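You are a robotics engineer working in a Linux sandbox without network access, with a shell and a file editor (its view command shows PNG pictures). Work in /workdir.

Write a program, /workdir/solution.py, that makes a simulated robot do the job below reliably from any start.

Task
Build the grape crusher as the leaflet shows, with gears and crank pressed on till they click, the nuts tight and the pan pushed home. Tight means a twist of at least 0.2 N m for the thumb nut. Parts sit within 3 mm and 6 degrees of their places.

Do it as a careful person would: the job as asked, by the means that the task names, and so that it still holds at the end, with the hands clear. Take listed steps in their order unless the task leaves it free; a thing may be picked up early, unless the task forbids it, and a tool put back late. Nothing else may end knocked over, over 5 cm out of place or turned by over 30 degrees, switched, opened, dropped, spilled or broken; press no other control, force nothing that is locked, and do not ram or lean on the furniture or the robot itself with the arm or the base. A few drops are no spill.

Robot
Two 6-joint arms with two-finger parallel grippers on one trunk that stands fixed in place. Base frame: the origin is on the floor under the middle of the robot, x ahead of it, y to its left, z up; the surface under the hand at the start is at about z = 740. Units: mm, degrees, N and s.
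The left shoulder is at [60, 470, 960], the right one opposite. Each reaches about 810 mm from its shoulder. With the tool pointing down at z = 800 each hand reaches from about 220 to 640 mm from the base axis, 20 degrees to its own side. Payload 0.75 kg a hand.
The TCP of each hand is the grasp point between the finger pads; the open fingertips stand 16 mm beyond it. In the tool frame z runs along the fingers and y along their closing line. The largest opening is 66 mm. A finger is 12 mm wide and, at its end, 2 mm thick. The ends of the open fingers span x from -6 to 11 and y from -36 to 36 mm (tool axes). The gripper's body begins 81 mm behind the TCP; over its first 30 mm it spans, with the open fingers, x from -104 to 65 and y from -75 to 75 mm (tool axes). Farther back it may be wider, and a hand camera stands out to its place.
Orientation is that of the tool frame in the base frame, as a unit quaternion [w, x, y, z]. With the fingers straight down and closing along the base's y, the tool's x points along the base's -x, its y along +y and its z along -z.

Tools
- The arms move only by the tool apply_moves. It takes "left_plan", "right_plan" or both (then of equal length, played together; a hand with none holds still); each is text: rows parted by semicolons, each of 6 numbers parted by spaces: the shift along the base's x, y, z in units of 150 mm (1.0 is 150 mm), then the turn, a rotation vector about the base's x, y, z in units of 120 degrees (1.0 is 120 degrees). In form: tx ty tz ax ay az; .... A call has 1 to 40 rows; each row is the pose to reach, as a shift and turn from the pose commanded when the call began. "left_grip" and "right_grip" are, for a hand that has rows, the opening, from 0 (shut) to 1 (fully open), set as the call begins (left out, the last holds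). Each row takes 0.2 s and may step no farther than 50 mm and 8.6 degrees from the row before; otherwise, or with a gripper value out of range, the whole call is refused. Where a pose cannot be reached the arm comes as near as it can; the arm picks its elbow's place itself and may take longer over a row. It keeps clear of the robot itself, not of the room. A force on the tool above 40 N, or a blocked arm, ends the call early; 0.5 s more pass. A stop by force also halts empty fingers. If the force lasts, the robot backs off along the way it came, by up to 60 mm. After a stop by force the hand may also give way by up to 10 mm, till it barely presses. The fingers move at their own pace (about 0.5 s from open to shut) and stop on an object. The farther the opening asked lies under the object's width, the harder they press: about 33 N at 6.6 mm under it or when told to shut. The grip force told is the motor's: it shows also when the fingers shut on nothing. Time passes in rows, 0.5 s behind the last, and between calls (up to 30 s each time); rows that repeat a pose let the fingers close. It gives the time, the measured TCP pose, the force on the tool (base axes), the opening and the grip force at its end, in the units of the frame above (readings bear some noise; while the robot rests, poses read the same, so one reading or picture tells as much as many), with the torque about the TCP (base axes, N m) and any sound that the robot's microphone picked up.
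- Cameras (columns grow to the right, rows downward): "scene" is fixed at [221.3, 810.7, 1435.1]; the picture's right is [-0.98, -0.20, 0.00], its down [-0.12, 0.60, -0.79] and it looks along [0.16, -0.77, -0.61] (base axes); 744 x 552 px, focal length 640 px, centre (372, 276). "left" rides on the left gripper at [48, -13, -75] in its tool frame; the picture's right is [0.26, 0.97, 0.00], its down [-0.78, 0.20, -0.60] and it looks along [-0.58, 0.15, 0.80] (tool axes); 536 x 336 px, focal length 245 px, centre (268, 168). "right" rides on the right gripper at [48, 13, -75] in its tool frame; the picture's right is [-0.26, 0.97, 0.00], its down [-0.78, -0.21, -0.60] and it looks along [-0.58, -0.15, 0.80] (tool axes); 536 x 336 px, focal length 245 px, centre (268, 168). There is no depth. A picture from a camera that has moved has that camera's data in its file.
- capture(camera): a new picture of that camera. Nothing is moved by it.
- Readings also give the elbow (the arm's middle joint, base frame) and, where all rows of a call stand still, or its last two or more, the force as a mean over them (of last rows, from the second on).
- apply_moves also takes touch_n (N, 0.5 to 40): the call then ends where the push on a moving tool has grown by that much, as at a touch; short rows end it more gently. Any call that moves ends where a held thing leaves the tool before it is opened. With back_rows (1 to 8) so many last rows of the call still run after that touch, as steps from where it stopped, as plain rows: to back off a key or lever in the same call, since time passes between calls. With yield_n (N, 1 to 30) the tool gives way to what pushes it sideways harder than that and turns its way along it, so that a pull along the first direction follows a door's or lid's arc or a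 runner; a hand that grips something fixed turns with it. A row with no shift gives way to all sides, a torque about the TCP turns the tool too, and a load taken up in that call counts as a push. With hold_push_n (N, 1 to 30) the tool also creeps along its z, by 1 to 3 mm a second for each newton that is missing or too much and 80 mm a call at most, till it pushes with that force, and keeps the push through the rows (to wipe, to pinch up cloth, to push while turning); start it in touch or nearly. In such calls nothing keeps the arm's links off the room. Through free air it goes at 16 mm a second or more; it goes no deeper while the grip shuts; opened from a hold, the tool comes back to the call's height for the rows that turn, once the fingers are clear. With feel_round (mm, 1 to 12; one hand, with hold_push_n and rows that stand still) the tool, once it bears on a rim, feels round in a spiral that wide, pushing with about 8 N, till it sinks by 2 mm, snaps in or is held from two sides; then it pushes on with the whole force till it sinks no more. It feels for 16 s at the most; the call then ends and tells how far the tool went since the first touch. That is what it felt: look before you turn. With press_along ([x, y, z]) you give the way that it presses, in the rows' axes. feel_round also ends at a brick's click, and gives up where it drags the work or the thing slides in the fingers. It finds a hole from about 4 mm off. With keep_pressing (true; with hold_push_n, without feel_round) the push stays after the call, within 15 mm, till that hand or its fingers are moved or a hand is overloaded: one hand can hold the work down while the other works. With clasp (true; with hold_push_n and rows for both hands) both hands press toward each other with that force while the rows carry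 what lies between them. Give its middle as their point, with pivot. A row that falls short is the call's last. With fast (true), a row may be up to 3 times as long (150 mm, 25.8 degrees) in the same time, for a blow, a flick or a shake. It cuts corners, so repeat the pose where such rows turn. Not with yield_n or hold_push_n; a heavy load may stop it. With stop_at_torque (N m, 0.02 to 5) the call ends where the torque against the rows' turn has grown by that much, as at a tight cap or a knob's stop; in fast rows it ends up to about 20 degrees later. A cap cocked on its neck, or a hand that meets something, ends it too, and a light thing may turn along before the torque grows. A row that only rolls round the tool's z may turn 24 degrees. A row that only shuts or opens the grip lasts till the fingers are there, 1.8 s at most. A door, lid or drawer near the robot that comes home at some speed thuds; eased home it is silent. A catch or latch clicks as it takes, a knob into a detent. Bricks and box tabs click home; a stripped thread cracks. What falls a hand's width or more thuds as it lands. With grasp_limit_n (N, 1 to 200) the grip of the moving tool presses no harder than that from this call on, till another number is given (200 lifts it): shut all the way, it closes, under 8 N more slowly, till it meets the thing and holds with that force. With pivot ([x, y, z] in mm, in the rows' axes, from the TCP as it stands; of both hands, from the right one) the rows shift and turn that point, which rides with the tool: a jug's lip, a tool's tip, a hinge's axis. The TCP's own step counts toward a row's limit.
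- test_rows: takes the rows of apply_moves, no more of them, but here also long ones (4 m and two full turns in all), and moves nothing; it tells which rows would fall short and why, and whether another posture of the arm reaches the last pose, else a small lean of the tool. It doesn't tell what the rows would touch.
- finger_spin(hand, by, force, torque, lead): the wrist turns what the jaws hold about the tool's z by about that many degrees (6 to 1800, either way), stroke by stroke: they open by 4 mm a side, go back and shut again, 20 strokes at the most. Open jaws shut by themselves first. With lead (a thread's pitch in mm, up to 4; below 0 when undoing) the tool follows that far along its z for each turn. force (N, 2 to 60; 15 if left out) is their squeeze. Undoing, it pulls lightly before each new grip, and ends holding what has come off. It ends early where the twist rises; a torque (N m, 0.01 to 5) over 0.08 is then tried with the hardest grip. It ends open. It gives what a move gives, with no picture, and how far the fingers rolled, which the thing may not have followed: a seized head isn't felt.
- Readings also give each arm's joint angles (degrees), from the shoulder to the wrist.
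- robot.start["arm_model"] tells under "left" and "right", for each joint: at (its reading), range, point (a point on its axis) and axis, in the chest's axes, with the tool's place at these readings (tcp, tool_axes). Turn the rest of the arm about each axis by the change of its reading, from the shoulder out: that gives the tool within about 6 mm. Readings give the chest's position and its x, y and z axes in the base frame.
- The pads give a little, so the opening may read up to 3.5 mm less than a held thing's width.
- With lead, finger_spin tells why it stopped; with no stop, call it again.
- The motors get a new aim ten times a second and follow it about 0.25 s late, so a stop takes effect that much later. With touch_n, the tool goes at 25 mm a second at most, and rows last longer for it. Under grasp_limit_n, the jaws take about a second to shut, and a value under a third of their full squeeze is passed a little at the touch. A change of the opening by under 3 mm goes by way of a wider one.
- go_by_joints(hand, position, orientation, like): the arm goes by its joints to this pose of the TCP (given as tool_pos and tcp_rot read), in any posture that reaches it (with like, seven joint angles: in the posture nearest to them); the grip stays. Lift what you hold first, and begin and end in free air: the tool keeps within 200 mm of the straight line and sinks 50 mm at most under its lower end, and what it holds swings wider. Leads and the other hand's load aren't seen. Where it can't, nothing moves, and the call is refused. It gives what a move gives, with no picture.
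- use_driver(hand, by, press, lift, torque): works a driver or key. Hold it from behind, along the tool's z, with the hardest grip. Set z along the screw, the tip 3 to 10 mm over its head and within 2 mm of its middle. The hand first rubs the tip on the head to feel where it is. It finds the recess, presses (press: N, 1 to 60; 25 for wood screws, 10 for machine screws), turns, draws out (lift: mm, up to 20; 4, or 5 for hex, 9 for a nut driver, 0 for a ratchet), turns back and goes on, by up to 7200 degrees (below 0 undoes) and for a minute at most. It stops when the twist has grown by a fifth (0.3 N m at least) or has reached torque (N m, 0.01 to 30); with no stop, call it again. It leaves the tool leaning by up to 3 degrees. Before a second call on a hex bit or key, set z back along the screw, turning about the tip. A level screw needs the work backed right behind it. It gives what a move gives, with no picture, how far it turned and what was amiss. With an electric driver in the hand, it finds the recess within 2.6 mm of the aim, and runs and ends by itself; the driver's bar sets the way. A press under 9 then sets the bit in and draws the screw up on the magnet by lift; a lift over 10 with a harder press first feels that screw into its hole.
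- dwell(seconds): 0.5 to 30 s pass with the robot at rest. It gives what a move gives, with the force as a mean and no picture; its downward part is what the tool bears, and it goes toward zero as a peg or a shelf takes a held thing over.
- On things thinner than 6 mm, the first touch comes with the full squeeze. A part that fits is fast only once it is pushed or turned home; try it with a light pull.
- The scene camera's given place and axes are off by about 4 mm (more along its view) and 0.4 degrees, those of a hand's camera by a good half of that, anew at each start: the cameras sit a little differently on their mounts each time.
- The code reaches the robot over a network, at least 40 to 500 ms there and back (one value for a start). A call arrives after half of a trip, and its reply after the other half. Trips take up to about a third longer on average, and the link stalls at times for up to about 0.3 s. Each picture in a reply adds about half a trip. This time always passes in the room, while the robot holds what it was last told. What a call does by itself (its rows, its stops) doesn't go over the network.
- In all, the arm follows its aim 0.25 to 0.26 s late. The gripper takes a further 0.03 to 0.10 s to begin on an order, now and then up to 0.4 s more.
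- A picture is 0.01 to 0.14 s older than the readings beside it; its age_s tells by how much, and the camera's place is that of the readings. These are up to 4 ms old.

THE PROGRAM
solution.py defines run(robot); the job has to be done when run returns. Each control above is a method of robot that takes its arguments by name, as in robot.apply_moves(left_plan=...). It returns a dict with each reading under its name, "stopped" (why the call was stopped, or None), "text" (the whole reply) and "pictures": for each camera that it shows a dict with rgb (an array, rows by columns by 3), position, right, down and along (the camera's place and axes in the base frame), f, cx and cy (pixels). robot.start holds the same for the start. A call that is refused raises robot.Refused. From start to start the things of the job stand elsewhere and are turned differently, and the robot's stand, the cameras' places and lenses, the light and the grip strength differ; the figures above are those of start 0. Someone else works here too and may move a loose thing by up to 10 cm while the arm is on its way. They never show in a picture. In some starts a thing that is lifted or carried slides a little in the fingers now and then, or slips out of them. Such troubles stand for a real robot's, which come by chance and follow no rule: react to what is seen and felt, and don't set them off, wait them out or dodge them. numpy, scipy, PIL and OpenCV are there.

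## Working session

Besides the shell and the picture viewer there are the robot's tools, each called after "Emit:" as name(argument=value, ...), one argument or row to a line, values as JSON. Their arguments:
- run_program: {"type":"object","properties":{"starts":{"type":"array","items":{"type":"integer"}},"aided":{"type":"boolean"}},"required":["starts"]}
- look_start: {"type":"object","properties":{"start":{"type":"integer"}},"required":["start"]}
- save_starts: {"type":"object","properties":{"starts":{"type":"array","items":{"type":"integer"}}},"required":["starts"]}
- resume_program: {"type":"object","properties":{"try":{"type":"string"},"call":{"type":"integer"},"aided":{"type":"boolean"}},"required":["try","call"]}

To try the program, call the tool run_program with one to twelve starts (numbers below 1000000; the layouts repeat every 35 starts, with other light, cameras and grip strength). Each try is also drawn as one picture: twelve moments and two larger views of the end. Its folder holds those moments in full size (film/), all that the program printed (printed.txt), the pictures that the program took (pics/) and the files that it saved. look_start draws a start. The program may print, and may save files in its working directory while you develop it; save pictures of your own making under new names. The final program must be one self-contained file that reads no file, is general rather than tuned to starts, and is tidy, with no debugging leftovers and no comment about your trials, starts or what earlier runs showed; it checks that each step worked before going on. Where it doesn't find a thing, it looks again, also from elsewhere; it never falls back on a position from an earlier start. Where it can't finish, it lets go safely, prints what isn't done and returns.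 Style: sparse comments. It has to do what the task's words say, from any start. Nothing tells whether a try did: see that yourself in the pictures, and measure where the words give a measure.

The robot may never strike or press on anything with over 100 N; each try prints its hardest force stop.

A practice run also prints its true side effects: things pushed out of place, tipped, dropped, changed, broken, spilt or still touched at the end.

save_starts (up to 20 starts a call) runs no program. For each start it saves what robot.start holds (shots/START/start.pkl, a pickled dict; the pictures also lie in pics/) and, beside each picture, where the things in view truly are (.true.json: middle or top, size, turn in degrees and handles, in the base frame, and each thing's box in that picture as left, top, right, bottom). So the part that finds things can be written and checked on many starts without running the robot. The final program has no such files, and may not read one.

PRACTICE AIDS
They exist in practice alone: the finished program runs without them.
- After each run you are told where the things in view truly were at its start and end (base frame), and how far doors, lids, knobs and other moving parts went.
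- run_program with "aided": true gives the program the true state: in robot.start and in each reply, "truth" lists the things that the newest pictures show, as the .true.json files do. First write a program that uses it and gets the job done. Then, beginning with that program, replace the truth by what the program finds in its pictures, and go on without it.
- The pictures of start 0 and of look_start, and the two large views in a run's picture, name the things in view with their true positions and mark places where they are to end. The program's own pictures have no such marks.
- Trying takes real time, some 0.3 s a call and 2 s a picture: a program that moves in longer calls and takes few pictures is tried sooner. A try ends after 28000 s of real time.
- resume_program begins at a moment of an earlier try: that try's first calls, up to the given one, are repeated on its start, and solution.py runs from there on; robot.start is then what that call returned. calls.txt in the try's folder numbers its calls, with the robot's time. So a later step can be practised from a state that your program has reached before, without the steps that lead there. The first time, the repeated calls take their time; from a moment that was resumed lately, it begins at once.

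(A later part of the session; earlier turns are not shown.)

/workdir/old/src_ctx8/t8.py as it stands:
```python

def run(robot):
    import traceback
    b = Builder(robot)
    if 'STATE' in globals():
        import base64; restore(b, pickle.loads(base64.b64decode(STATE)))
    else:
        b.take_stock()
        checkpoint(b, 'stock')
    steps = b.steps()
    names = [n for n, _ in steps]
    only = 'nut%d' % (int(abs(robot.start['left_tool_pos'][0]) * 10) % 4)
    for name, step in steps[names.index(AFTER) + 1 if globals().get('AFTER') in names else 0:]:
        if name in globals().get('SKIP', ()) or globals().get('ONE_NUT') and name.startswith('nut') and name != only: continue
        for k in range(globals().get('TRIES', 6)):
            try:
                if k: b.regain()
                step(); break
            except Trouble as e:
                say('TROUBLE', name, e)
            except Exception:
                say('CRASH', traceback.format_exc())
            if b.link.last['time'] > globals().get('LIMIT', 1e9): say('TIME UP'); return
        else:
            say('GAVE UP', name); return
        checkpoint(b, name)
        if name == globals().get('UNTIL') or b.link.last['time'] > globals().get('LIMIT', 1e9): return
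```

```bash
cd /workdir; cat src/k_hand.py src/l_fit.py
```

```text
# ---------------------------------------------------------------- taking, carrying and leaving parts

POKES = np.array([leaning(a, tilt, roll) for tilt in range(0, 81, 10) for a in (range(-180, 180, 15) if tilt else (0,)) for roll in range(0, 360, 30)])


def pivoted(doubt, lever):
    """A pose covariance about a point, for a body whose origin lies at lever from it."""
    B = np.eye(6)
    B[3:, :3] = np.cross(np.eye(3), lever).T * math.pi / 180
    return B @ doubt @ B.T


class Handler(Planner):
    """Moves parts about, checking each grasp by the fingers' width and by sight."""

    def confirm(self, thing):
        """Makes sure of how a loose part lies; one that is not there is looked for."""
        if not thing.sure and not thing.anchor:
            place = thing.T
            fit = self.inspect((thing.kind,), place, thing)
            if not fit:
                self.things.remove(thing)
                self.recover(place[:3, 3])
                raise Trouble('a %s was not where it had been seen' % thing.kind)
            thing.put_at(fit.T)
            thing.sure = True

    def forget(self, thing, where):
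        self.things.remove(thing)
        self.lost_at = where[:3, 3]
        for arm in self.arms.values():
            arm.held = None if arm.held is thing else arm.held

    def lose(self, thing, where):
        self.forget(thing, where)
        raise Trouble('a %s has gone astray' % thing.kind)

    def refit(self, thing, view, doubt=1.5):
        """Corrects the pose of a part that a hand is over; False if it is not there."""
        fit = locate(view, thing.shape, thing.T, spread(doubt, doubt), self.around(thing))
        if fit.support > 0.5 and fit.strain < 25:
            thing.put_at(fit.T, thing.anchor)
            return True
        return False

    def widest(self, arm, T, width, others):
        for extra in (22, 16, 12, 9, 7):
            if all(self.room(arm.h, shifted(T, -T[:3, 2] * d), min(width + extra, 66), others) > 2.5 for d in (0, 12, 26)):
                break
        return min(width + extra, 66)

    def take(self, thing, grasp):
        arm, G, twist = grasp.arm, inv(grasp.part) @ grasp.T, inv(thing.T) @ grasp.part
        self.travel(arm, shifted(grasp.T, -grasp.T[:3, 2] * STAND_OFF), self.widest(arm, grasp.T, grasp.width + grasp.spare - 7, self.around(thing)))
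        thing.sure = False
        views = [self.snap(arm)]
        if not self.refit(thing, views[0]):
            while thing.anchor and not self.refit(thing, views[-1], 4):
                if len(views) > 2:
                    self.lose(thing, thing.T)
                views.append(self.look_at(put(thing.T, thing.shape.mid), NEAR[thing.kind], None, views, [thing]))
            raise Trouble('a %s has moved' % thing.kind)
        self.close_on(arm, thing, thing.T @ twist, G, grasp.width)
        self.lift(arm)
        self.check_hold(arm, 0.6 + norm(grasp.station.twist) / 30)

    def close_on(self, arm, thing, part, G, width):
        T = part @ G
        arm.inside = T[:3, 3] + thing.way
        stop = arm.follow(arm.line(shifted(T, -T[:3, 2] * 6))) or arm.shift(put(T, TIP), TIP, T[:3, 2])
        if stop or (T[:3, 3] - arm.T[:3, 3]) @ T[:3, 2] > 5.5:
            raise Trouble('the fingers met something beside a %s' % thing.kind)
        arm.settle(T, TIP, 0.7, T[:3, 2], 2)
        arm.grip(0)
        if not max(width - 4.5, 0.5) < arm.width < width + 2.5:
            raise Trouble('the fingers did not close on a %s as they should' % thing.kind)
        arm.hold = inv(arm.T) @ part
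        arm.hold[1, 3] -= put(arm.hold, put(G, TIP))[1]
        arm.held, arm.span, arm.worn, thing.state = thing, width, False, 'held'

    def hand_over(self, thing, give, take):
        giver, taker, G = give.arm, take.arm, inv(give.part) @ take.T
        self.travel(giver, give.T)
        self.check_hold(giver)
        part = giver.T @ giver.hold
        self.route(taker, taker.joints(part @ G @ at(0, 0, -STAND_OFF)), take.width + 28)
        view, hand = self.snap(taker, False), self.hand_parts(giver.h, giver.T, giver.width)
        fit = locate(view, thing.shape, part, spread(1.2, 2.5), hand)
        say('    pass', float(fit.support), int(fit.size), gap(fit.T, part))
        self.close_on(taker, thing, fit.T if fit.support > 0.5 and fit.strain < 25 else part, G, take.width)
        giver.grip(giver.span + 22)
        giver.held = taker.inside = None
        self.draw_back(giver)
        self.check_hold(taker, 0.8)

    def lift(self, arm):
        """Draws a held part out to where its hand is free again; one that does not come is let go."""
        thing, T = arm.held, within_reach(arm.h, pose(arm.T[:3, :3], arm.inside))
        if arm.follow(arm.line(T)) or norm(T[:3, 3] - arm.T[:3, 3]) > 12:
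            thing.sure = False
            self.let_go(arm, arm.T @ arm.hold, thing.anchor)
            raise Trouble('a %s did not come away' % thing.kind)
        arm.inside = None

    def see_hold(self, arm, view, play=0.25):
        """Finds how a part lies between the fingers, if it still does. It counts as having slid only if that fits clearly better."""
        thing, tool, others = arm.held, arm.T, self.around()
        T, pad, R = tool @ arm.hold, put(tool, TIP - 4 * Z), tool[:3, :3]
        doubt, sigmas = pivoted(spread([2, 5, 2], [2.5, 0.4, 2.5], R), T[:3, 3] - pad), (5, 4, 3, 2, 1.4, 1, 0.8, 0.8)
        kept = Fit(thing.shape, [view], T, doubt * play ** 2, sigmas[2:], others, True)
        fits = [(kept.support + 0.04, kept)] + [(f.support, f) for f in [Fit(thing.shape, [view], T, doubt, sigmas, others, True)]]
        if max(f.support for _, f in fits) < 0.7:
            steps = np.arange(-9, 9.1, 1.5)
            guesses = rank(thing.shape, [view], [about(pad, rot(R[:, 1], a)) @ T for a in range(-45, 46, 3)], lattice(steps, [0], steps) @ R.T, 3, others, True)
            fits += [(f.support - 0.05, f) for f in (Fit(thing.shape, [view], U, doubt, sigmas, others, True) for U in guesses[:4])]
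        fit = max(fits, key=lambda f: f[0])[1]
        if arm.width < 4 and (arm.span > 6 or fit.support < 0.42):
            return None
        if fit.support > 0.42:
            arm.hold = inv(tool) @ fit.T
        return fit

    def check_hold(self, arm, play=0.25):
        if not self.see_hold(arm, self.snap(arm), play):
            self.lose(arm.held, arm.T)

    def let_go(self, arm, T, anchor=None, state='loose'):
        """Opens the fingers and draws them back, leaving the part at T."""
        thing = arm.held
        arm.grip(self.widest(arm, arm.T, arm.span, self.around()))
        arm.held, thing.state = None, state
        thing.put_at(T, anchor)
        self.draw_back(arm)

    def draw_back(self, arm, way=None):
        way = -arm.T[:3, 2] * STAND_OFF if way is None else way
        arm.inside = None
        arm.follow(arm.line(within_reach(arm.h, shifted(arm.T, way))), free=False)

    def set_down(self, thing, leave):
        arm = leave.arm
        self.travel(arm, shifted(leave.T, 25 * Z))
        self.check_hold(arm)
        T = leave.part @ inv(arm.hold)
        if norm(gap(T, leave.T)[:3]) > 6:
            return
        arm.inside = arm.T[:3, 3]
        if arm.follow(arm.line(shifted(T, 6 * Z))) or arm.shift(put(T, TIP) - 0.5 * Z, TIP, free=False):
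            raise Trouble('a %s met something on its way down' % thing.kind)
        self.let_go(arm, self.laid(thing.shape, leave.part[:3, :3], put(arm.T @ arm.hold, thing.shape.mid)))
        thing.way, thing.sure = 25 * Z, self.refit(thing, self.snap(arm))

    def fingertip(self, points, way, distance, thing):
        """The price, arm, tool pose and touching point of the best push with shut fingers that ends at one of some points."""
        others, options, best = self.around(thing), [], (np.inf,)
        tips = np.vstack([put(L, FINGER.solids[0][:4]) for L in jaws(0)])
        weights = np.exp(POKES.transpose(0, 2, 1) @ way @ tips.T)
        touch = weights @ tips / weights.sum(1, keepdims=True)
        for arm, (k, point) in itertools.product(self.arms.values(), enumerate(points)):
            T = np.array([pose(R, point - R @ p) for R, p in zip(POKES, touch)])
            cost = self.reach_costs(arm.h, T, -way * (distance + 12)) + (np.degrees(np.arccos(np.clip(POKES[:, :, 2] @ way, -1, 1))) / 45) ** 2
            options += [(c + 0.2 * k + 0.3 * (np.abs(arm.q - PARKED).max() < 8), arm, U, p) for c, U, p in zip(cost, T, touch) if np.isfinite(c)]
        for cost, arm, T, tip in sorted(options, key=lambda o: o[0]):
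            if cost < best[0]:
                before, room = shifted(T, -way * (distance + 4)), self.room(arm.h, T, 0, others)
                if room > 0.5:
                    room = min(room, self.room(arm.h, before, 0, others), self.room(arm.h, before, 0, [(thing.shape, thing.T)]) + 3)
                best = min(best, (cost + 4 * (1 - room / 8) ** 2 if room > 0.5 else np.inf, arm, T, tip), key=lambda b: b[0])
        return best

    def nudge(self, thing):
        """Pushes a part that no grasp reaches to where one does, or else toward the arms."""
        T, others, options, best = thing.T, self.around(thing), [], (np.inf,)
        middle = put(T, thing.shape.mid)
        P = put(T, thing.shape.dots) - middle
        for way, distance in itertools.product(ring(2, 0, 1, 16), (25, 50)):
            if min(self.gap_to(thing.shape, shifted(T, 4 * Z + way * distance * share), others, 2) for share in (0.3, 0.6, 1)) > 0:
                thing.put_at(shifted(T, way * distance))
                price = min(self.plan(thing, [Station(thing.T, 25 * Z)], (), True)[1], 25)
                options.append((price + min(norm(middle + way * distance - shoulder(h)) for h in SIDE) / 20, way, distance))
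        thing.put_at(T)
        for price, way, distance in sorted(options, key=lambda o: o[0]):
            if price < best[0]:
                touch = middle + way * ((P @ way)[np.abs(P @ np.cross(way, Z)) < 5].min() + distance)
                cost, *push = self.fingertip([touch, touch + 3 * Z], way, distance, thing)
                best = min(best, (price + cost / 3, way, distance, *push), key=lambda b: b[0])
        if not np.isfinite(best[0]):
            raise Trouble('no hand reaches a %s' % thing.kind)
        _, way, distance, arm, T, _ = best
        say('    nudge', way, distance, arm.h, T[:3, 2])
        start = shifted(T, -way * (distance + 6))
        self.travel(arm, within_reach(arm.h, start @ at(0, 0, -25)), 0)
        arm.inside, thing.sure = arm.T[:3, 3], False
        arm.follow(arm.line(start))
        arm.settle(start, TIP, 1.5, way, 2)
        arm.follow(arm.line(T, 5), 10, free=False)
        thing.put_at(shifted(thing.T, way * distance))
        self.draw_back(arm, -way * 8 - arm.T[:3, 2] * 30)

    def fetch(self, thing, goals, avoid=()):
        """Gets a part into a hand that can leave it at one of the goals, and returns how."""
        for _ in range(12):
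            if thing.state != 'held':
                self.confirm(thing)
            legs, _ = self.best_plan(thing, goals, avoid)
            if not legs and (thing.state == 'held' or thing.anchor):
                raise Trouble('no grasp gets a %s to its place' % thing.kind)
            if not legs:
                self.nudge(thing)
                continue
            take, leave = legs[0]
            if thing.state != 'held':
                self.take(thing, take)
            elif len(legs) == 1:
                return leave
            elif leave.station.role == 'air':
                self.hand_over(thing, leave, legs[1][0])
            else:
                self.set_down(thing, leave)
        raise Trouble('a %s does not get into a fit grasp' % thing.kind)

    def put_aside(self, thing, avoid=()):
        for _ in range(3):
            self.set_down(thing, self.fetch(thing, [s for s in self.stopovers(thing, avoid) if s.role == 'table'], avoid))
            if thing.state != 'held':
                return
        raise Trouble('a %s cannot be set down' % thing.kind)

    def regain(self):
        """After a trouble, gets the hands into free air and finds what has gone astray."""
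        for arm in self.arms.values():
            if arm.held and not self.see_hold(arm, self.snap(arm)):
                self.forget(arm.held, arm.T)
            if arm.inside is not None and arm.held:
                self.lift(arm)
            elif arm.inside is not None:
                arm.grip(min(max(arm.opening, arm.width + 8), 66))
                self.draw_back(arm)
        if self.stocked:
            self.recover(self.lost_at)


# ---------------------------------------------------------------- putting parts in

def untried(tried, way):
    """The likeliest place of a hole, across a way, after it was missed at some places."""
    P = lattice(*[np.arange(-3, 3.1, 0.2)] * 2, [0]) @ onto(Z, way).T
    apart = np.linalg.norm(P[:, None] - np.reshape(tried, (-1, 3)), axis=2)
    weight = (1 + (P * P).sum(1) / 1.5) ** -2.5 * (1 - 0.8 * np.exp(-(apart / 0.8) ** 4)).prod(1)
    return P[(np.exp(-((P[:, None] - P) ** 2).sum(2) / 0.5) @ weight).argmax()]


class Fitter(Handler):
    """Lines parts up with the frame by sight and pushes them home. Places are in the frame's coordinates."""

    def frame_in(self, view, hidden=()):
        """The frame's pose as a view has it."""
        T, doubt = self.cal.expect(view, 'frame')
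        doubt = doubt + pivoted(spread(0.25, 0.8), T[:3, 3] - put(T, 110 * Z))
        fit = locate(view, FRAME, T, doubt, self.around(self.frame) + list(hidden))
        return fit.T if fit.support > 0.5 else T

    def sight(self, arm):
        """Where the frame is, and how the part lies in the hand, from one picture; None if it has left the hand."""
        view = self.snap(arm)
        return self.frame_in(view, [(arm.held.shape, arm.T @ arm.hold)]) if self.see_hold(arm, view) else None

    def line_up(self, arm, goal, point, way, turn):
        """Brings the held part to a pose; one point of the tool matters most, and along a way it matters least."""
        T = goal @ inv(arm.hold)
        for n in range(4):
            if n and norm(gap(T, arm.T)[:3]) < turn:
                break
            behind = shifted(T, -5 * way)
            if arm.follow(arm.line(behind) + arm.line(shifted(T, -0.7 * way), start=behind), 15):
                raise Trouble('a %s met something on its way' % arm.held.kind)
        arm.settle(T, point, 0.55, way, 4, 9)

    def seat(self, arm, local, lead, way, depth, short, turn=1.3):
        """Slides the held part along a way from where it could first touch, till it is at most a little short of a pose.

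        Where it sticks, it is drawn back and tried beside."""
        F, tried, first = self.sight(arm), [], arm.hold
        if F is not None:
            arm.inside = arm.T[:3, 3]
            if arm.follow(arm.line(F @ shifted(local, -way * (depth + 6)) @ inv(arm.hold))):
                raise Trouble('a %s met something on its way' % arm.held.kind)
            F = self.sight(arm)
        while F is not None and len(tried) < 10:
            aside, point, ahead = untried(tried, way), put(arm.hold, lead), F[:3, :3] @ way
            self.line_up(arm, F @ shifted(local, aside - way * (depth + 2.5)), point, ahead, turn)
            say('    peck from', gap(inv(F) @ arm.T @ arm.hold, local), 'aside', aside)
            left = arm.slide(F @ shifted(local, aside) @ inv(arm.hold), point, ahead, min(0.7 * short, 1.5))
            miss = put(inv(F) @ arm.T, point) - put(local, lead)
            F = self.sight(arm)
            if F is None:
                return self.frame.T
            off = gap(inv(F) @ arm.T @ arm.hold, local)
            say('    peck to', miss, 'left', float(left), 'seen', off, arm.force, truth(self, arm.held.kind))
            if left < short + 0.5 and -off[3:] @ way < short + 1.5 and norm(off[:3]) < 8 * turn:
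                return F
            tried.append(miss - way * (miss @ way))
            arm.follow(arm.line(shifted(arm.T, -ahead * (depth + 3 - left))), 15, free=False)
            if norm(gap(arm.hold, first)[:3]) > 12 or norm(put(arm.hold, lead) - put(first, lead)) > 4 + arm.held.shape.radius / 15:
                break
        arm.worn = True
        raise Trouble('a %s does not go in' % arm.held.kind)

    def found_at(self, thing, views, home, way, span, tilts=(0,)):
        """A part's pose in the frame by some pictures, if it is near its place or up to span along the way out of it."""
        F, others = self.frame_in(views[-1], [(thing.shape, thing.T)]), self.around(thing)
        turns = [rmat(onto(Z, way) @ t) for t in lattice(tilts, tilts, [0])]
        guesses = [F @ pose(R @ home[:3, :3], home[:3, 3] + way * d) for d in np.arange(0, span + 1, 2) for R in turns]
        guesses = rank(thing.shape, views, guesses, np.zeros((1, 3)), 2, others)[:3] + [F @ home]
        fits = [Fit(thing.shape, views, T, spread(2, 1.0), others=others) for T in guesses]
        fit = max(fits, key=lambda f: f.support + 0.03 * (f is fits[-1]))
        say('    found', thing.kind, float(fit.support), int(fit.size), gap(inv(F) @ fit.T, home))
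        return inv(F) @ fit.T if fit.support > 0.5 else None

    def in_place(self, thing, view, home, way, span):
        """Whether a part is seen in its place. A doubtful sight is checked from elsewhere; a part that is gone counts as lost."""
        def near(local):
            return local is not None and norm(gap(local, home)[3:]) < 2.6 and norm(gap(local, home)[:3]) < (5 if thing.shape.radius < 40 else 3)

        home = min(home @ spins(thing.kind), key=lambda T: norm(gap(T, thing.local)[:3]))
        found, views = self.found_at(thing, [view], home, way, span) if view else None, []
        while not near(found) and len(views) < 2:
            point = put(self.frame.T @ home, thing.shape.mid) + self.frame.T[:3, :3] @ way * 8
            views.append(self.look_at(point, NEAR[thing.kind], None, views + [view] * bool(view), [thing], 50 if way[2] else 35))
            self.refresh(*views)
            found = self.found_at(thing, views, home, way, span, (0, -7, 7, -16, 16) if len(views) > 1 else (0,))
        if found is None:
            self.lose(thing, thing.T)
        thing.local, thing.state = found, 'built' if near(found) else 'loose'
        thing.way, thing.sure = self.frame.T[:3, :3] @ way * max(span + 6 - gap(found, home)[3:] @ way, 8), True
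        return near(found)

    def poke(self, points, way, distance, force, thing):
        """Pushes a part along with the shut fingertips, till one of these points of it is where it belongs."""
        F = self.frame.T
        way = F[:3, :3] @ way
        price, *push = self.fingertip(put(F, points), way, distance, thing)
        if not np.isfinite(price):
            raise Trouble('no finger can push a %s' % thing.kind)
        arm, T, tip = push
        say('    poke plan', arm.h, float(price), T[:3, 2], put(inv(F) @ T, tip))
        self.travel(arm, shifted(T, -way * (distance + 8) - T[:3, 2] * 15), 0)
        seen = self.frame_in(self.snap(arm))
        T, arm.inside = seen @ inv(F) @ T, arm.T[:3, 3]
        arm.follow(arm.line(shifted(T, -way * (distance + 6))))
        arm.settle(shifted(T, -way * (distance + 3)), tip, 0.8, way, 2)
        if distance > 30:
            arm.follow(arm.line(shifted(T, -way * 8), 5), 10, free=False)
        arm.slide(shifted(T, way * 2), tip, way)
        arm.push(force * way, tip, way)
        short = (put(T, tip) - put(arm.T, tip)) @ way
        say('    poke', arm.h, put(inv(seen) @ arm.T, tip), arm.force, float(short))
        self.draw_back(arm, -way * min(distance + 6, 24) - arm.T[:3, 2] * 25)
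        return arm

    def goal(self, local, way, cost=0.0):
        return Station(self.frame.T @ local, self.frame.T[:3, :3] @ way, cost, 'goal')

    def offer(self, thing, goals, farther=10 * Z):
        """Brings a part near the way in to one of its goals; returns the arm and the goal in the frame's coordinates."""
        F = self.frame.T
        leave = self.fetch(thing, goals)
        self.travel(leave.arm, shifted(leave.T, leave.station.way + farther))
        return leave.arm, inv(F) @ leave.part

    def leave_at(self, arm, local, state='loose'):
        self.let_go(arm, self.frame.T @ local, 'frame', state)
        return self.snap(arm)
```

```bash
cd /workdir; cat src/m_build.py src/t8.py; cat src/x_dev.py
```

```text
# ---------------------------------------------------------------- screwing

AXIS, NUT = 100.6, 135.8
HOME_X = {'pan': -6, 'crank': -80.3, **dict.fromkeys(GEARS, -65.7)}


def round_nut(centre, azimuth, tilt, roll):
    R = leaning(azimuth, tilt, roll)
    return pose(R, centre + 2.5 * Z + 4 * R[:, 2] - R @ TIP)


class Screwer(Fitter):
    """Turns a nut down its stud in strokes of the whole hand about the stud."""

    def stroke(self, nut):
        """The arm, the azimuths, the tilt and the roll of the best clockwise stroke round a nut."""
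        centre, others, options = put(self.frame.T, [*nut.local[:2, 3], NUT]), self.around(nut), []
        azimuths = np.arange(360, -360, -6)
        for arm, tilt, roll in itertools.product(self.arms.values(), range(0, 65, 8), (0, 180)):
            T = np.array([round_nut(centre, a, tilt, roll) for a in azimuths[:60]])
            q, high = (self.cal.roughly(arm.h, at(0, 0, z) @ T) for z in (0, 10))
            cost = np.maximum(strain(q), strain(high)) + 2 * np.maximum(1 - (q[:, 4] - 10) / 30, 0) ** 2
            room = np.array([self.room(arm.h, U, 38, others, 6) if c < 2 else 0 for U, c in zip(T, cost)])
            q, cost, room = np.tile(q, (2, 1)), np.tile(cost, 2), np.tile(room, 2)
            for first in range(60):
                last = first
                while last - first < 34 and room[last] > 2 and room[last + 1] > 2 and np.abs(q[last + 1] - q[last]).max() < 16:
                    last += 1
                    seconds = 4 + (last - first) * 0.3
                    price = seconds / (last - first) + 0.3 * cost[first:last + 1].max() + 0.05 * (6 - room[first:last + 1].min())
                    options.append((price, arm, azimuths[first:last + 1], tilt, roll))
        for _, arm, turns, tilt, roll in sorted(options, key=lambda o: o[0]):
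            T = round_nut(centre + 8 * Z, turns[len(turns) // 2], tilt, roll)
            if np.isfinite(strain(self.cal.roughly(arm.h, T @ at(0, 0, -STAND_OFF)))) and self.room(arm.h, T @ at(0, 0, -20), 38, others) > 2:
                return arm, turns, tilt, roll
        raise Trouble('no hand can turn a nut')

    def screw(self, nut):
        """Turns a nut till it takes a twist well over what is asked, or the fingers slide on it; a short stroke checks that."""
        arm, azimuths, tilt, roll = self.stroke(nut)
        say('    stroke', arm.h, azimuths[0], azimuths[-1], tilt, roll)
        middle, place, turned, signs = len(azimuths) // 2, nut.local[:3, 3].copy(), 0, 0

        def tool(azimuth):
            return round_nut(put(F, place), azimuth, tilt, roll)

        def arc(*turns):
            return [arm.joints(tool(a)) for a in turns]

        def azimuth_now():
            return min(np.linspace(azimuths[0], azimuths[-1], 200), key=lambda a: -np.trace(leaning(a, tilt, roll).T @ arm.T[:3, :3]))

        F = self.frame.T
        self.travel(arm, tool(azimuths[middle]) @ at(0, 0, -STAND_OFF), 38)
        F, arm.inside, now = self.frame_in(self.snap(arm)), arm.T[:3, 3], azimuths[middle]
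        arm.follow(arm.line(tool(now)))
        unseen, hard = np.inf, False
        while signs < (2 if place[2] < NUT + 2.5 else 5) and turned < 12 * 360:
            if arm.follow(arc(now, *azimuths[azimuths > now][::-1])):
                raise Trouble('the fingers met something beside a nut')
            if unseen > 400 or hard:
                view, unseen = self.snap(arm, False), 0
                F, found = self.frame_in(view, [(nut.shape, nut.T)]), self.found_at(nut, [view], at(*place[:2], NUT - 2), Z, 12)
                place[2] = place[2] if found is None else np.clip(found[2, 3], NUT - 0.5, 146)
                nut.local = at(*place)
            arm.settle(tool(azimuths[0]), TIP, 1.2 if hard else 2.3, Z, 2, 9)
            arm.grip(0)
            if not 21 < arm.width < 28:
                raise Trouble('the fingers did not close on a nut as they should')
            stop = arm.follow(arc(*azimuths[1:7 if hard else None]), force=-Z * (7 if place[2] > NUT + 4 else 2), free=False, stop_at_torque=0.25)
            now = azimuth_now()
            say('    turn', int(turned), float(place[2]), 'w', arm.width, 'by', float(azimuths[0] - now), 'tip', put(inv(F) @ arm.T, TIP) - place, arm.force, arm.torque, (stop or '')[30:55], truth(self, 'nut', place))
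            hard = bool(stop) or arm.torque[2] > 0.28 or arm.width < 21.5
            signs = signs + 1 if hard else max(signs - 0.5, 0)
            turned, unseen = turned + max(azimuths[0] - now, 20), unseen + max(azimuths[0] - now, 20)
            arm.relax(38)
        tight = turned < 12 * 360
        if abs(now - azimuths[middle]) > 12:
            arm.follow(arc(*np.linspace(now, azimuths[middle], 2 + int(abs(now - azimuths[middle]) / 6))))
        self.draw_back(arm)
        say('    screwed', tight, float(turned))
        if not tight:
            raise Trouble('a nut does not get tight')


# ---------------------------------------------------------------- the leaflet's steps

class Builder(Screwer):
    def built(self, *kinds):
        return [t for t in self.things if t.kind in kinds and t.state == 'built']

    def pick(self, kind, goals):
        """The part of a kind that is easiest to get to its goal; one that is held or already at the frame comes first."""
        things = [t for t in self.things if t.kind == kind and t.state != 'built']
        things = [t for t in things if t.state == 'held' or t.anchor == 'frame'] or things
        if not things:
            raise Trouble('a %s is not found' % kind)
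        if len(things) > 1:
            things.sort(key=lambda t: min(self.plan(t, goals)[1], 12) + norm(t.T[:3, 3] - goals[0].T[:3, 3]) / 300 + 4 * t.failures)
        things[0].failures += 1
        return things[0]

    def clear_way(self, zone, *kept):
        """Moves the loose parts out of a box in front of the frame."""
        zone = Shape([zone], 30), self.frame.T
        for thing in self.things:
            if thing.state != 'fixed' and (thing.state == 'held' or not thing.anchor) and thing not in kept and (thing.state == 'held' or apart(thing.shape, thing.T, *zone, 1) < 1):
                self.put_aside(thing, [zone])

    def press_home(self, thing, view, home, way, span, points):
        """Checks a part that has been let go, and pushes it on while it stands out."""
        for force in (4, 7, None):
            if self.in_place(thing, view, home, way, span):
                return
            out = (thing.local - home)[:3, 3] @ way
            if not force or out < 1.5 or angle(thing.local[:3, 0] * np.sign(thing.local[0, 0]), X) > 15:
                raise Trouble('a %s does not sit right' % thing.kind)
            view = self.snap(self.poke(points, -way, out + 2, force, thing))

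    def lower(self, kind, home, goals, entry, engaged, points, turn=1.3, lead=0):
        """Lowers a part from the height at which it could first touch, lets it go once it is engaged, and sees that it is down."""
        thing, view = self.pick(kind, goals), None
        if thing.state == 'held' or thing.anchor != 'frame' or thing.failures % 3 == 0:
            arm, local = self.offer(thing, goals)
            self.seat(arm, local, lead * Z, -Z, entry - local[2, 3], max(engaged - local[2, 3], 1.5), turn)
            view = self.leave_at(arm, min(home @ spins(kind), key=lambda T: norm(gap(T, local)[:3])))
        self.press_home(thing, view, home, Z, entry - home[2, 3], points)

    def put_pan(self):
        pan, home, handle = self.pick('pan', []), at(-6, 0, 31), [[-79.6, 0, 31]]
        if pan.anchor != 'frame' or pan.state == 'held' or pan.failures % 3 == 0:
            if pan.state != 'held':
                self.clear_way(box(-205, -56, -62, 62, 0, 80), pan)
            arm, local = self.offer(pan, [self.goal(pose(rot(Y, 2), [-60, 0, 33.5]), -54 * X)], 16 * Z - 6 * X)
            self.seat(arm, local, 50 * X, X, 46, 4)
            arm.shift(arm.T[:3, 3] - 3 * Z, free=False)
            self.let_go(arm, self.frame.T @ at(-60, 0, 31), 'frame')
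        view = self.snap(self.poke(handle, X, -6 - pan.local[0, 3], 4, pan))
        pan.local = home
        self.press_home(pan, view, home, -X, 56, handle)

    def put_block(self, x, y):
        home = at(x, y, 96)
        goals = [self.goal(shifted(home, 2 * Z), 32 * Z), self.goal(at(x, y, 118.8), 12 * Z, 10)]
        self.lower('block', home, goals, 123.3, 118, [[x + dx, y + dy, 95] for dx in (-2, -5, -7.5) for dy in (0, 2.5, -2.5)], lead=-8)

    def put_roller(self, kind, y):
        goals = [self.goal(at(0, y, AXIS + d), (34 - d) * Z, d / 5) for d in (0, 3, 6, 9, 12)]
        self.lower(kind, at(0, y, AXIS), goals, 130, 105, [[0, y, AXIS + 19.6]])

    def put_bar(self, x):
        goals = [self.goal(pose(rot(Y, -r), [x, 0, 121]), 28 * Z, r / 2) for r in (0, 4, 8)]
        self.lower('bar', at(x, 0, 116.3), goals, 141.5, 130, [[x, y, 125.3] for y in (0, 15, -15)], 0.45)

    def put_hopper(self):
        self.lower('hopper', at(0, 0, 125.3), [self.goal(at(0, 0, 129), 21 * Z)], 142, 135, [[0, y, 127] for y in (65, -65)], 0.45)

    def press_on(self, kind, goals, lead, depth):
        """Slides a gear or the crank on its shaft, turning it to and fro where teeth meet, and presses till it clicks."""
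        if self.built(kind):
            return
        thing = self.pick(kind, [])
        arm, local = self.offer(thing, goals, -8 * X)
        clicks, turn = self.link.clicks, 0
        try:
            F = self.seat(arm, shifted(local, (7 - depth) * X), lead * X, X, 7, 3)
            point, ahead = put(arm.hold, lead * X), F[:3, 0]
            for turn in (0, 7, -7, 13, -13, 4, -4):
                T = F @ local @ pose(rot(X, turn)) @ inv(arm.hold)
                if turn:
                    arm.follow(arm.line(shifted(T, -ahead * (left + 2.5))), 10, free=False)
                left = arm.slide(T, point, ahead, 1.5)
                say('    slide', turn, float(left), arm.force, truth(self, thing.kind))
                if left < 5 or self.link.clicks > clicks:
                    break
            for force in (5, 8, 11):
                if self.link.clicks == clicks:
                    arm.push(force * (ahead - 0.25 * Z), point, ahead)
                    say('    push', force, gap(inv(F) @ arm.T @ arm.hold, local), arm.force, self.link.clicks - clicks)
        except Trouble:
            if self.link.clicks == clicks:
                raise
        arm.relax()
        self.cal.loosen('frame', 2, 1)
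        if self.link.clicks == clicks:
            arm.worn = True
            raise Trouble('the %s does not click' % kind)
        local = local @ pose(rot(X, turn))
        found = self.found_at(thing, [self.leave_at(arm, local, 'built')], local, -X, depth)
        thing.local = local if found is None else pose(found[:3, :3], local[:3, 3])

    def put_gear(self, kind, y):
        phases = [15 - math.degrees(math.atan2(t.local[2, 1], t.local[1, 1])) for t in self.built(*GEARS)] or range(0, 30, 6)
        depth = 10 if y > 0 else 30.2
        self.press_on(kind, [self.goal(pose(rot(X, a), [-65.7, y, AXIS]), -(depth + 7) * X) for a in phases], 5, depth)

    def put_nut(self, x, y):
        nut = next((t for t in self.things if t.kind == 'nut' and t.anchor and t.state != 'held' and norm(t.local[:2, 3] - [x, y]) < 9), None)
        if not nut:
            goals = [self.goal(at(x, y, 142.5), 16 * Z)]
            nut = self.pick('nut', goals)
            arm, local = self.offer(nut, goals)
            self.seat(arm, local, -8 * Z, -Z, 7.5, 2.5)
            self.leave_at(arm, at(x, y, 142))
        self.screw(nut)
        nut.state = 'built'

    def put_crank(self):
        goals = [self.goal(pose(rot(X, a), [-80.3, -21, AXIS]), -27 * X, (a / 60) ** 2) for a in range(-48, 49, 12)]
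        self.press_on('crank', goals, 9, 19.4)

    def review(self):
        """Looks the crusher over, and pushes the pan home again if it has come forward."""
        views = []
        for _ in range(2):
            views.append(self.look_at(put(self.frame.T, [-60, 0, 70]), 260, None, views, [self.frame] + self.built(*SHAPES), 35))
        self.refresh(*views)
        for thing in self.built('pan', 'crank', *GEARS):
            found = self.found_at(thing, views, thing.local, -X, 20)
            if found is not None and found[0, 3] < HOME_X[thing.kind] - 2.5:
                self.poke([[-79.6, 0, 31]] if thing.kind == 'pan' else put(at(HOME_X[thing.kind], *thing.local[1:3, 3]), ring(0, -7 * X, 9, 6)),
                          X, HOME_X[thing.kind] - found[0, 3] + 2, 6, thing)
                raise Trouble('the %s stands out' % thing.kind)

    def steps(self):
        steps = [('finding the parts', self.take_stock), ('pan', self.put_pan)]
        steps += [('block %d' % n, partial(self.put_block, *p)) for n, p in enumerate(itertools.product((50, -50), (21, -21)), 1)]
        steps += [(kind, partial(self.put_roller, kind, y)) for kind, y in zip(ROLLERS, (21, -21))]
        steps += [('bar %d' % n, partial(self.put_bar, x)) for n, x in enumerate((50, -50), 1)]
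        steps += [(kind, partial(self.put_gear, kind, y)) for kind, y in zip(GEARS, (21, -21))]
        steps += [('hopper', self.put_hopper)] + [('nut %d' % n, partial(self.put_nut, *p)) for n, p in enumerate(STUDS, 1)]
        return steps + [('crank', self.put_crank), ('last check', self.review)]

    def attempt(self, step, tries=10):
        """Tries a step till it works, putting things right in between; returns why it did not work, if so."""
        for n in range(tries):
            try:
                if n:
                    self.regain()
                step()
                return None
            except Exception as trouble:
                why = str(trouble) or repr(trouble)
                report(self, trouble)
        return why

    def withdraw(self):
        """Sets down what the hands still hold, and parks them."""
        for arm in self.arms.values():
            if arm.held:
                self.put_aside(arm.held)
        for arm in self.arms.values():
            self.park(arm)


def run(robot):
    builder = Builder(robot)
    steps = builder.steps()
    for n, (_, step) in enumerate(steps):
        why = builder.attempt(step)
        if why:
            print('Not done: %s (%s).' % (', '.join(name for name, _ in steps[n:]), why))
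            break
    else:
        print('The crusher is built.')
    why = builder.attempt(builder.withdraw, 3)
    if why:
        print('The hands are not parked (%s).' % why)

class TimeUp(BaseException): pass
def report(b, e):
    import traceback
    if isinstance(e, Trouble): say('TROUBLE', b.now, e)
    else: say('CRASH', b.now, traceback.format_exc())
    if b.link.last['time'] > b.limit: raise TimeUp
def run(robot):
    import resource
    b = Builder(robot)
    steps = [(n.replace('finding the parts', 'stock').replace(' roller', '').replace(' gear', '').replace(' ', ''), s) for n, s in b.steps()]
    names, first = [n for n, _ in steps], 0
    b.limit = globals().get('LIMIT', 1e9)
    if 'STATE' in globals() and robot.start['time'] > 1:
        import base64; restore(b, pickle.loads(base64.b64decode(STATE))); first = names.index(AFTER) + 1; b.limit = globals().get('LIMIT2', 1e9)
    only = 'nut%d' % (1 + int(abs(robot.start['left_tool_pos'][0]) * 10) % 4)
    try:
        for name, step in steps[first:]:
            if name in globals().get('SKIP', ()) or globals().get('ONE_NUT') and name.startswith('nut') and name != only: continue
            b.now = name
            if b.attempt(step, globals().get('TRIES', 8)): say('GAVE UP', name); break
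            checkpoint(b, name)
            if name == globals().get('UNTIL') or b.link.last['time'] > b.limit: return
        b.now = 'withdraw'; b.attempt(b.withdraw, 3)
    except TimeUp: say('TIME UP')
    finally: say('RSS', resource.getrusage(resource.RUSAGE_SELF).ru_maxrss // 1024, 'cpu', float(_time.process_time()))

import pickle, time as _time
_LOG = open('log.txt', 'w')
def say(*a):
    _LOG.write(' '.join(np.array2string(np.asarray(x), precision=2, suppress_small=True) if isinstance(x, np.ndarray) else '%.2f' % x if isinstance(x, float) else str(x) for x in a) + '\n'); _LOG.flush()
_N = [0]
TRUTH = {}
_snap, _call = Bench.view_of, Link.call
def _view_of(self, arm, picture):
    v = _snap(self, arm, picture); v.n = _N[0]; _N[0] += 1
    pickle.dump(dict(pic={k: picture[k] for k in ('position', 'right', 'down', 'along', 'f', 'cx', 'cy')}, rgb=cv2.imencode('.png', v.rgb[..., ::-1])[1], hand=arm.h, q=arm.q, width=arm.width, x=self.cal.x.copy(), base=dict(self.cal.base),
        things=[(t.kind, t.state, t.T) for t in self.things], hold=(arm.held.kind, arm.hold) if arm.held else None, time=self.link.last['time'], truth=self.link.truth), open('v%03d.pkl' % v.n, 'wb'))
    say('  view', v.n, arm.h, 't', float(self.link.last['time']), 'call', self.link.n)
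    return v
Bench.view_of = _view_of
Link.n, Link.truth = 0, None
def _linkcall(self, name, **k):
    r = _call(self, name, **k); self.n += 1
    if 'truth' in r: self.truth = r['truth']
    if r.get('stopped'): say('  STOP', name, r['stopped'][:150])
    for line in r['text'].split('\n'):
        if 'out of reach' in line or line.startswith('heard'): say('  TEXT', self.n, line[:250])
    return r
Link.call = _linkcall
_add = Calibration.add
def _caladd(self, view, name, fit):
    T = self.expect(view, name)[0]; _add(self, view, name, fit)
    say('    cal', name, 'sup', float(fit.support), 'size', int(fit.size), 'strain', float(fit.strain), gap(fit.T, T))
Calibration.add = _caladd

def _trace(cls, name, show=None):
    f = getattr(cls, name)
    def g(self, *a, **k):
        t0 = _time.time()
        try: r = f(self, *a, **k)
        except Trouble as e:
            say('  !', name, e); raise
        if show: say(' ', name, *show(self, r, *a), '(%.1fs cpu-wall)' % (_time.time() - t0) if _time.time() - t0 > 3 and name == 'best_plan' else '')
        return r
    setattr(cls, name, g)
def _leg(g): return '%s:%s/w%d/l%d' % (g.station.role, g.arm.h[0], g.width, angle(g.T[:3, 2], -Z)) + '/tw%d' % norm(g.station.twist) * bool(g.station.twist.any())
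_trace(Planner, 'best_plan', lambda s, r, t, *a: (t.kind, t.state, t.T[:3, 3], float(r[1]), [(_leg(a), _leg(b)) for a, b in r[0] or []]))
_trace(Seeker, 'inspect', lambda s, r, k, T, *a: (k, T[:3, 3], '->', *((r.kind, r.T[:3, 3], r.T[2, :3], float(r.merit), float(r.support), 'clue', float(r.clue)) if r else ())))
_trace(Handler, 'close_on', lambda s, r, arm, t, P, G, w: (t.kind, 'width', arm.width, 'of', w, 'miss', gap(arm.T, P @ G)[3:]))

_see = Handler.see_hold
def _see_hold(self, arm, view, *a):
    H = arm.hold
    fit = _see(self, arm, view, *a)
    if not fit: say('  ! see_hold fails, width', arm.width); return fit
    say('    hold', arm.held.kind, 'sup', float(fit.support), 'size', int(fit.size), 'change', gap(arm.hold, H), 'width', arm.width) if fit.support < 0.55 or np.abs(gap(arm.hold, H)).max() > 2 else 0; return fit
Handler.see_hold = _see_hold
_fin = Fitter.frame_in
def _frame_in(self, view, *a):
    F = _fin(self, view, *a); say('    frame', gap(F, self.frame.T)) if np.abs(gap(F, self.frame.T)).max() > 1.5 or np.abs(gap(F, self.frame.T)).max() < 1e-6 else 0; return F
Fitter.frame_in = _frame_in
for _n in ('set_down', 'regain', 'hand_over'): _trace(Handler, _n, lambda s, r, *a: ('done t', float(s.link.last['time'])))
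def checkpoint(b, name):
    say('== checkpoint', name, 'call', b.link.n, 't', float(b.link.last['time']))
    st = dict(prior=b.cal.prior, cal=(b.cal.x, b.cal.cov, b.cal.seen, b.cal.base), wood=b.wood, wall=b.wall, n=b.link.n,
              things=[{k: v for k, v in t.__dict__.items() if k not in ('cal', 'shape')} for t in b.things],
              arms={h: {k: (b.things.index(v) if k == 'held' and v else v) for k, v in a.__dict__.items() if k not in ('cal', 'link', 'dice')} for h, a in b.arms.items()})
    pickle.dump(st, open('ck_%s.pkl' % name, 'wb'))
    pickle.dump(st['cal'], open('cal.pkl', 'wb'))
def restore(b, st):
    b.cal.x, b.cal.cov, b.cal.seen, b.cal.base = st['cal']; b.wood, b.wall, b.views = st['wood'], st['wall'], []
    b.cal.prior = st.get('prior', b.cal.prior)
    for d in st['things']:
        t = b.add(d['kind'], {**SHAPES, **FIXTURES, 'leaflet': LEAFLET}[d['kind']], d['local']); t.__dict__.update(d)
    b.frame = [t for t in b.things if t.kind == 'frame'][0]
    for h, d in st['arms'].items():
        b.arms[h].__dict__.update(d)
        b.arms[h].inside = None
        if d['held'] is not None: b.arms[h].held = b.things[d['held']]
        b.arms[h].read()
    b.link.n, b.stocked = st['n'], True
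    b.models = {h: type('V', (View,), {})(dict(rgb=np.zeros((336, 536, 3), np.uint8), f=245., cx=268., cy=168., position=np.zeros(3), right=X, down=Y, along=Z)) for h in SIDE}
#--
_MOVES = open('moves.pkl', 'wb')
_send = Arm.send
def _armsend(self, aims, grip=None, free=True, **k):
    q0, a0, band = self.q.copy(), self.aim.copy(), self.band(self.q)
    r = _send(self, aims, grip, free, **k)
    pickle.dump(dict(h=self.h, q0=q0, a0=a0, q=self.q, aim=self.aim, aims=aims, F=self.force, M=self.torque, free=free, k=k, stop=r, held=self.held and self.held.kind, band=band, n=self.link.n, adrift=self.adrift, width=self.width), _MOVES); _MOVES.flush()
    return r
Arm.send = _armsend
def truth(*a):
    try: return _truth(*a)
    except Exception: return 'T?'
def _truth(b, name, place=None):
    held = [a.T[:3, 3] for a in b.arms.values() if a.held]
    near = put(b.frame.T, place) if place is not None else held[0] if held else b.frame.T[:3, 3]
    T = [t for t in b.link.truth or [] if name.split()[-1] in t['name'] and 'board' not in t['name'] and norm(np.array(t['centre']) - near) < 70]
    fr = [t for t in b.link.truth or [] if 'frame' in t['name']]
    if fr: TRUTH['frame'] = np.array(fr[0]['centre']) + [13, 0, -71]
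    t = min(T, key=lambda t: norm(np.array(t['centre']) - near), default=None)
    return 'T%s y%d t%d' % (np.round(t['centre'] - TRUTH.get('frame', b.frame.T[:3, 3])).astype(int).tolist(), t['yaw'], t.get('tilt')) if t else ''
def resumed(robot):
    import base64
    b = Builder(robot); restore(b, pickle.loads(base64.b64decode(STATE))); return b
```

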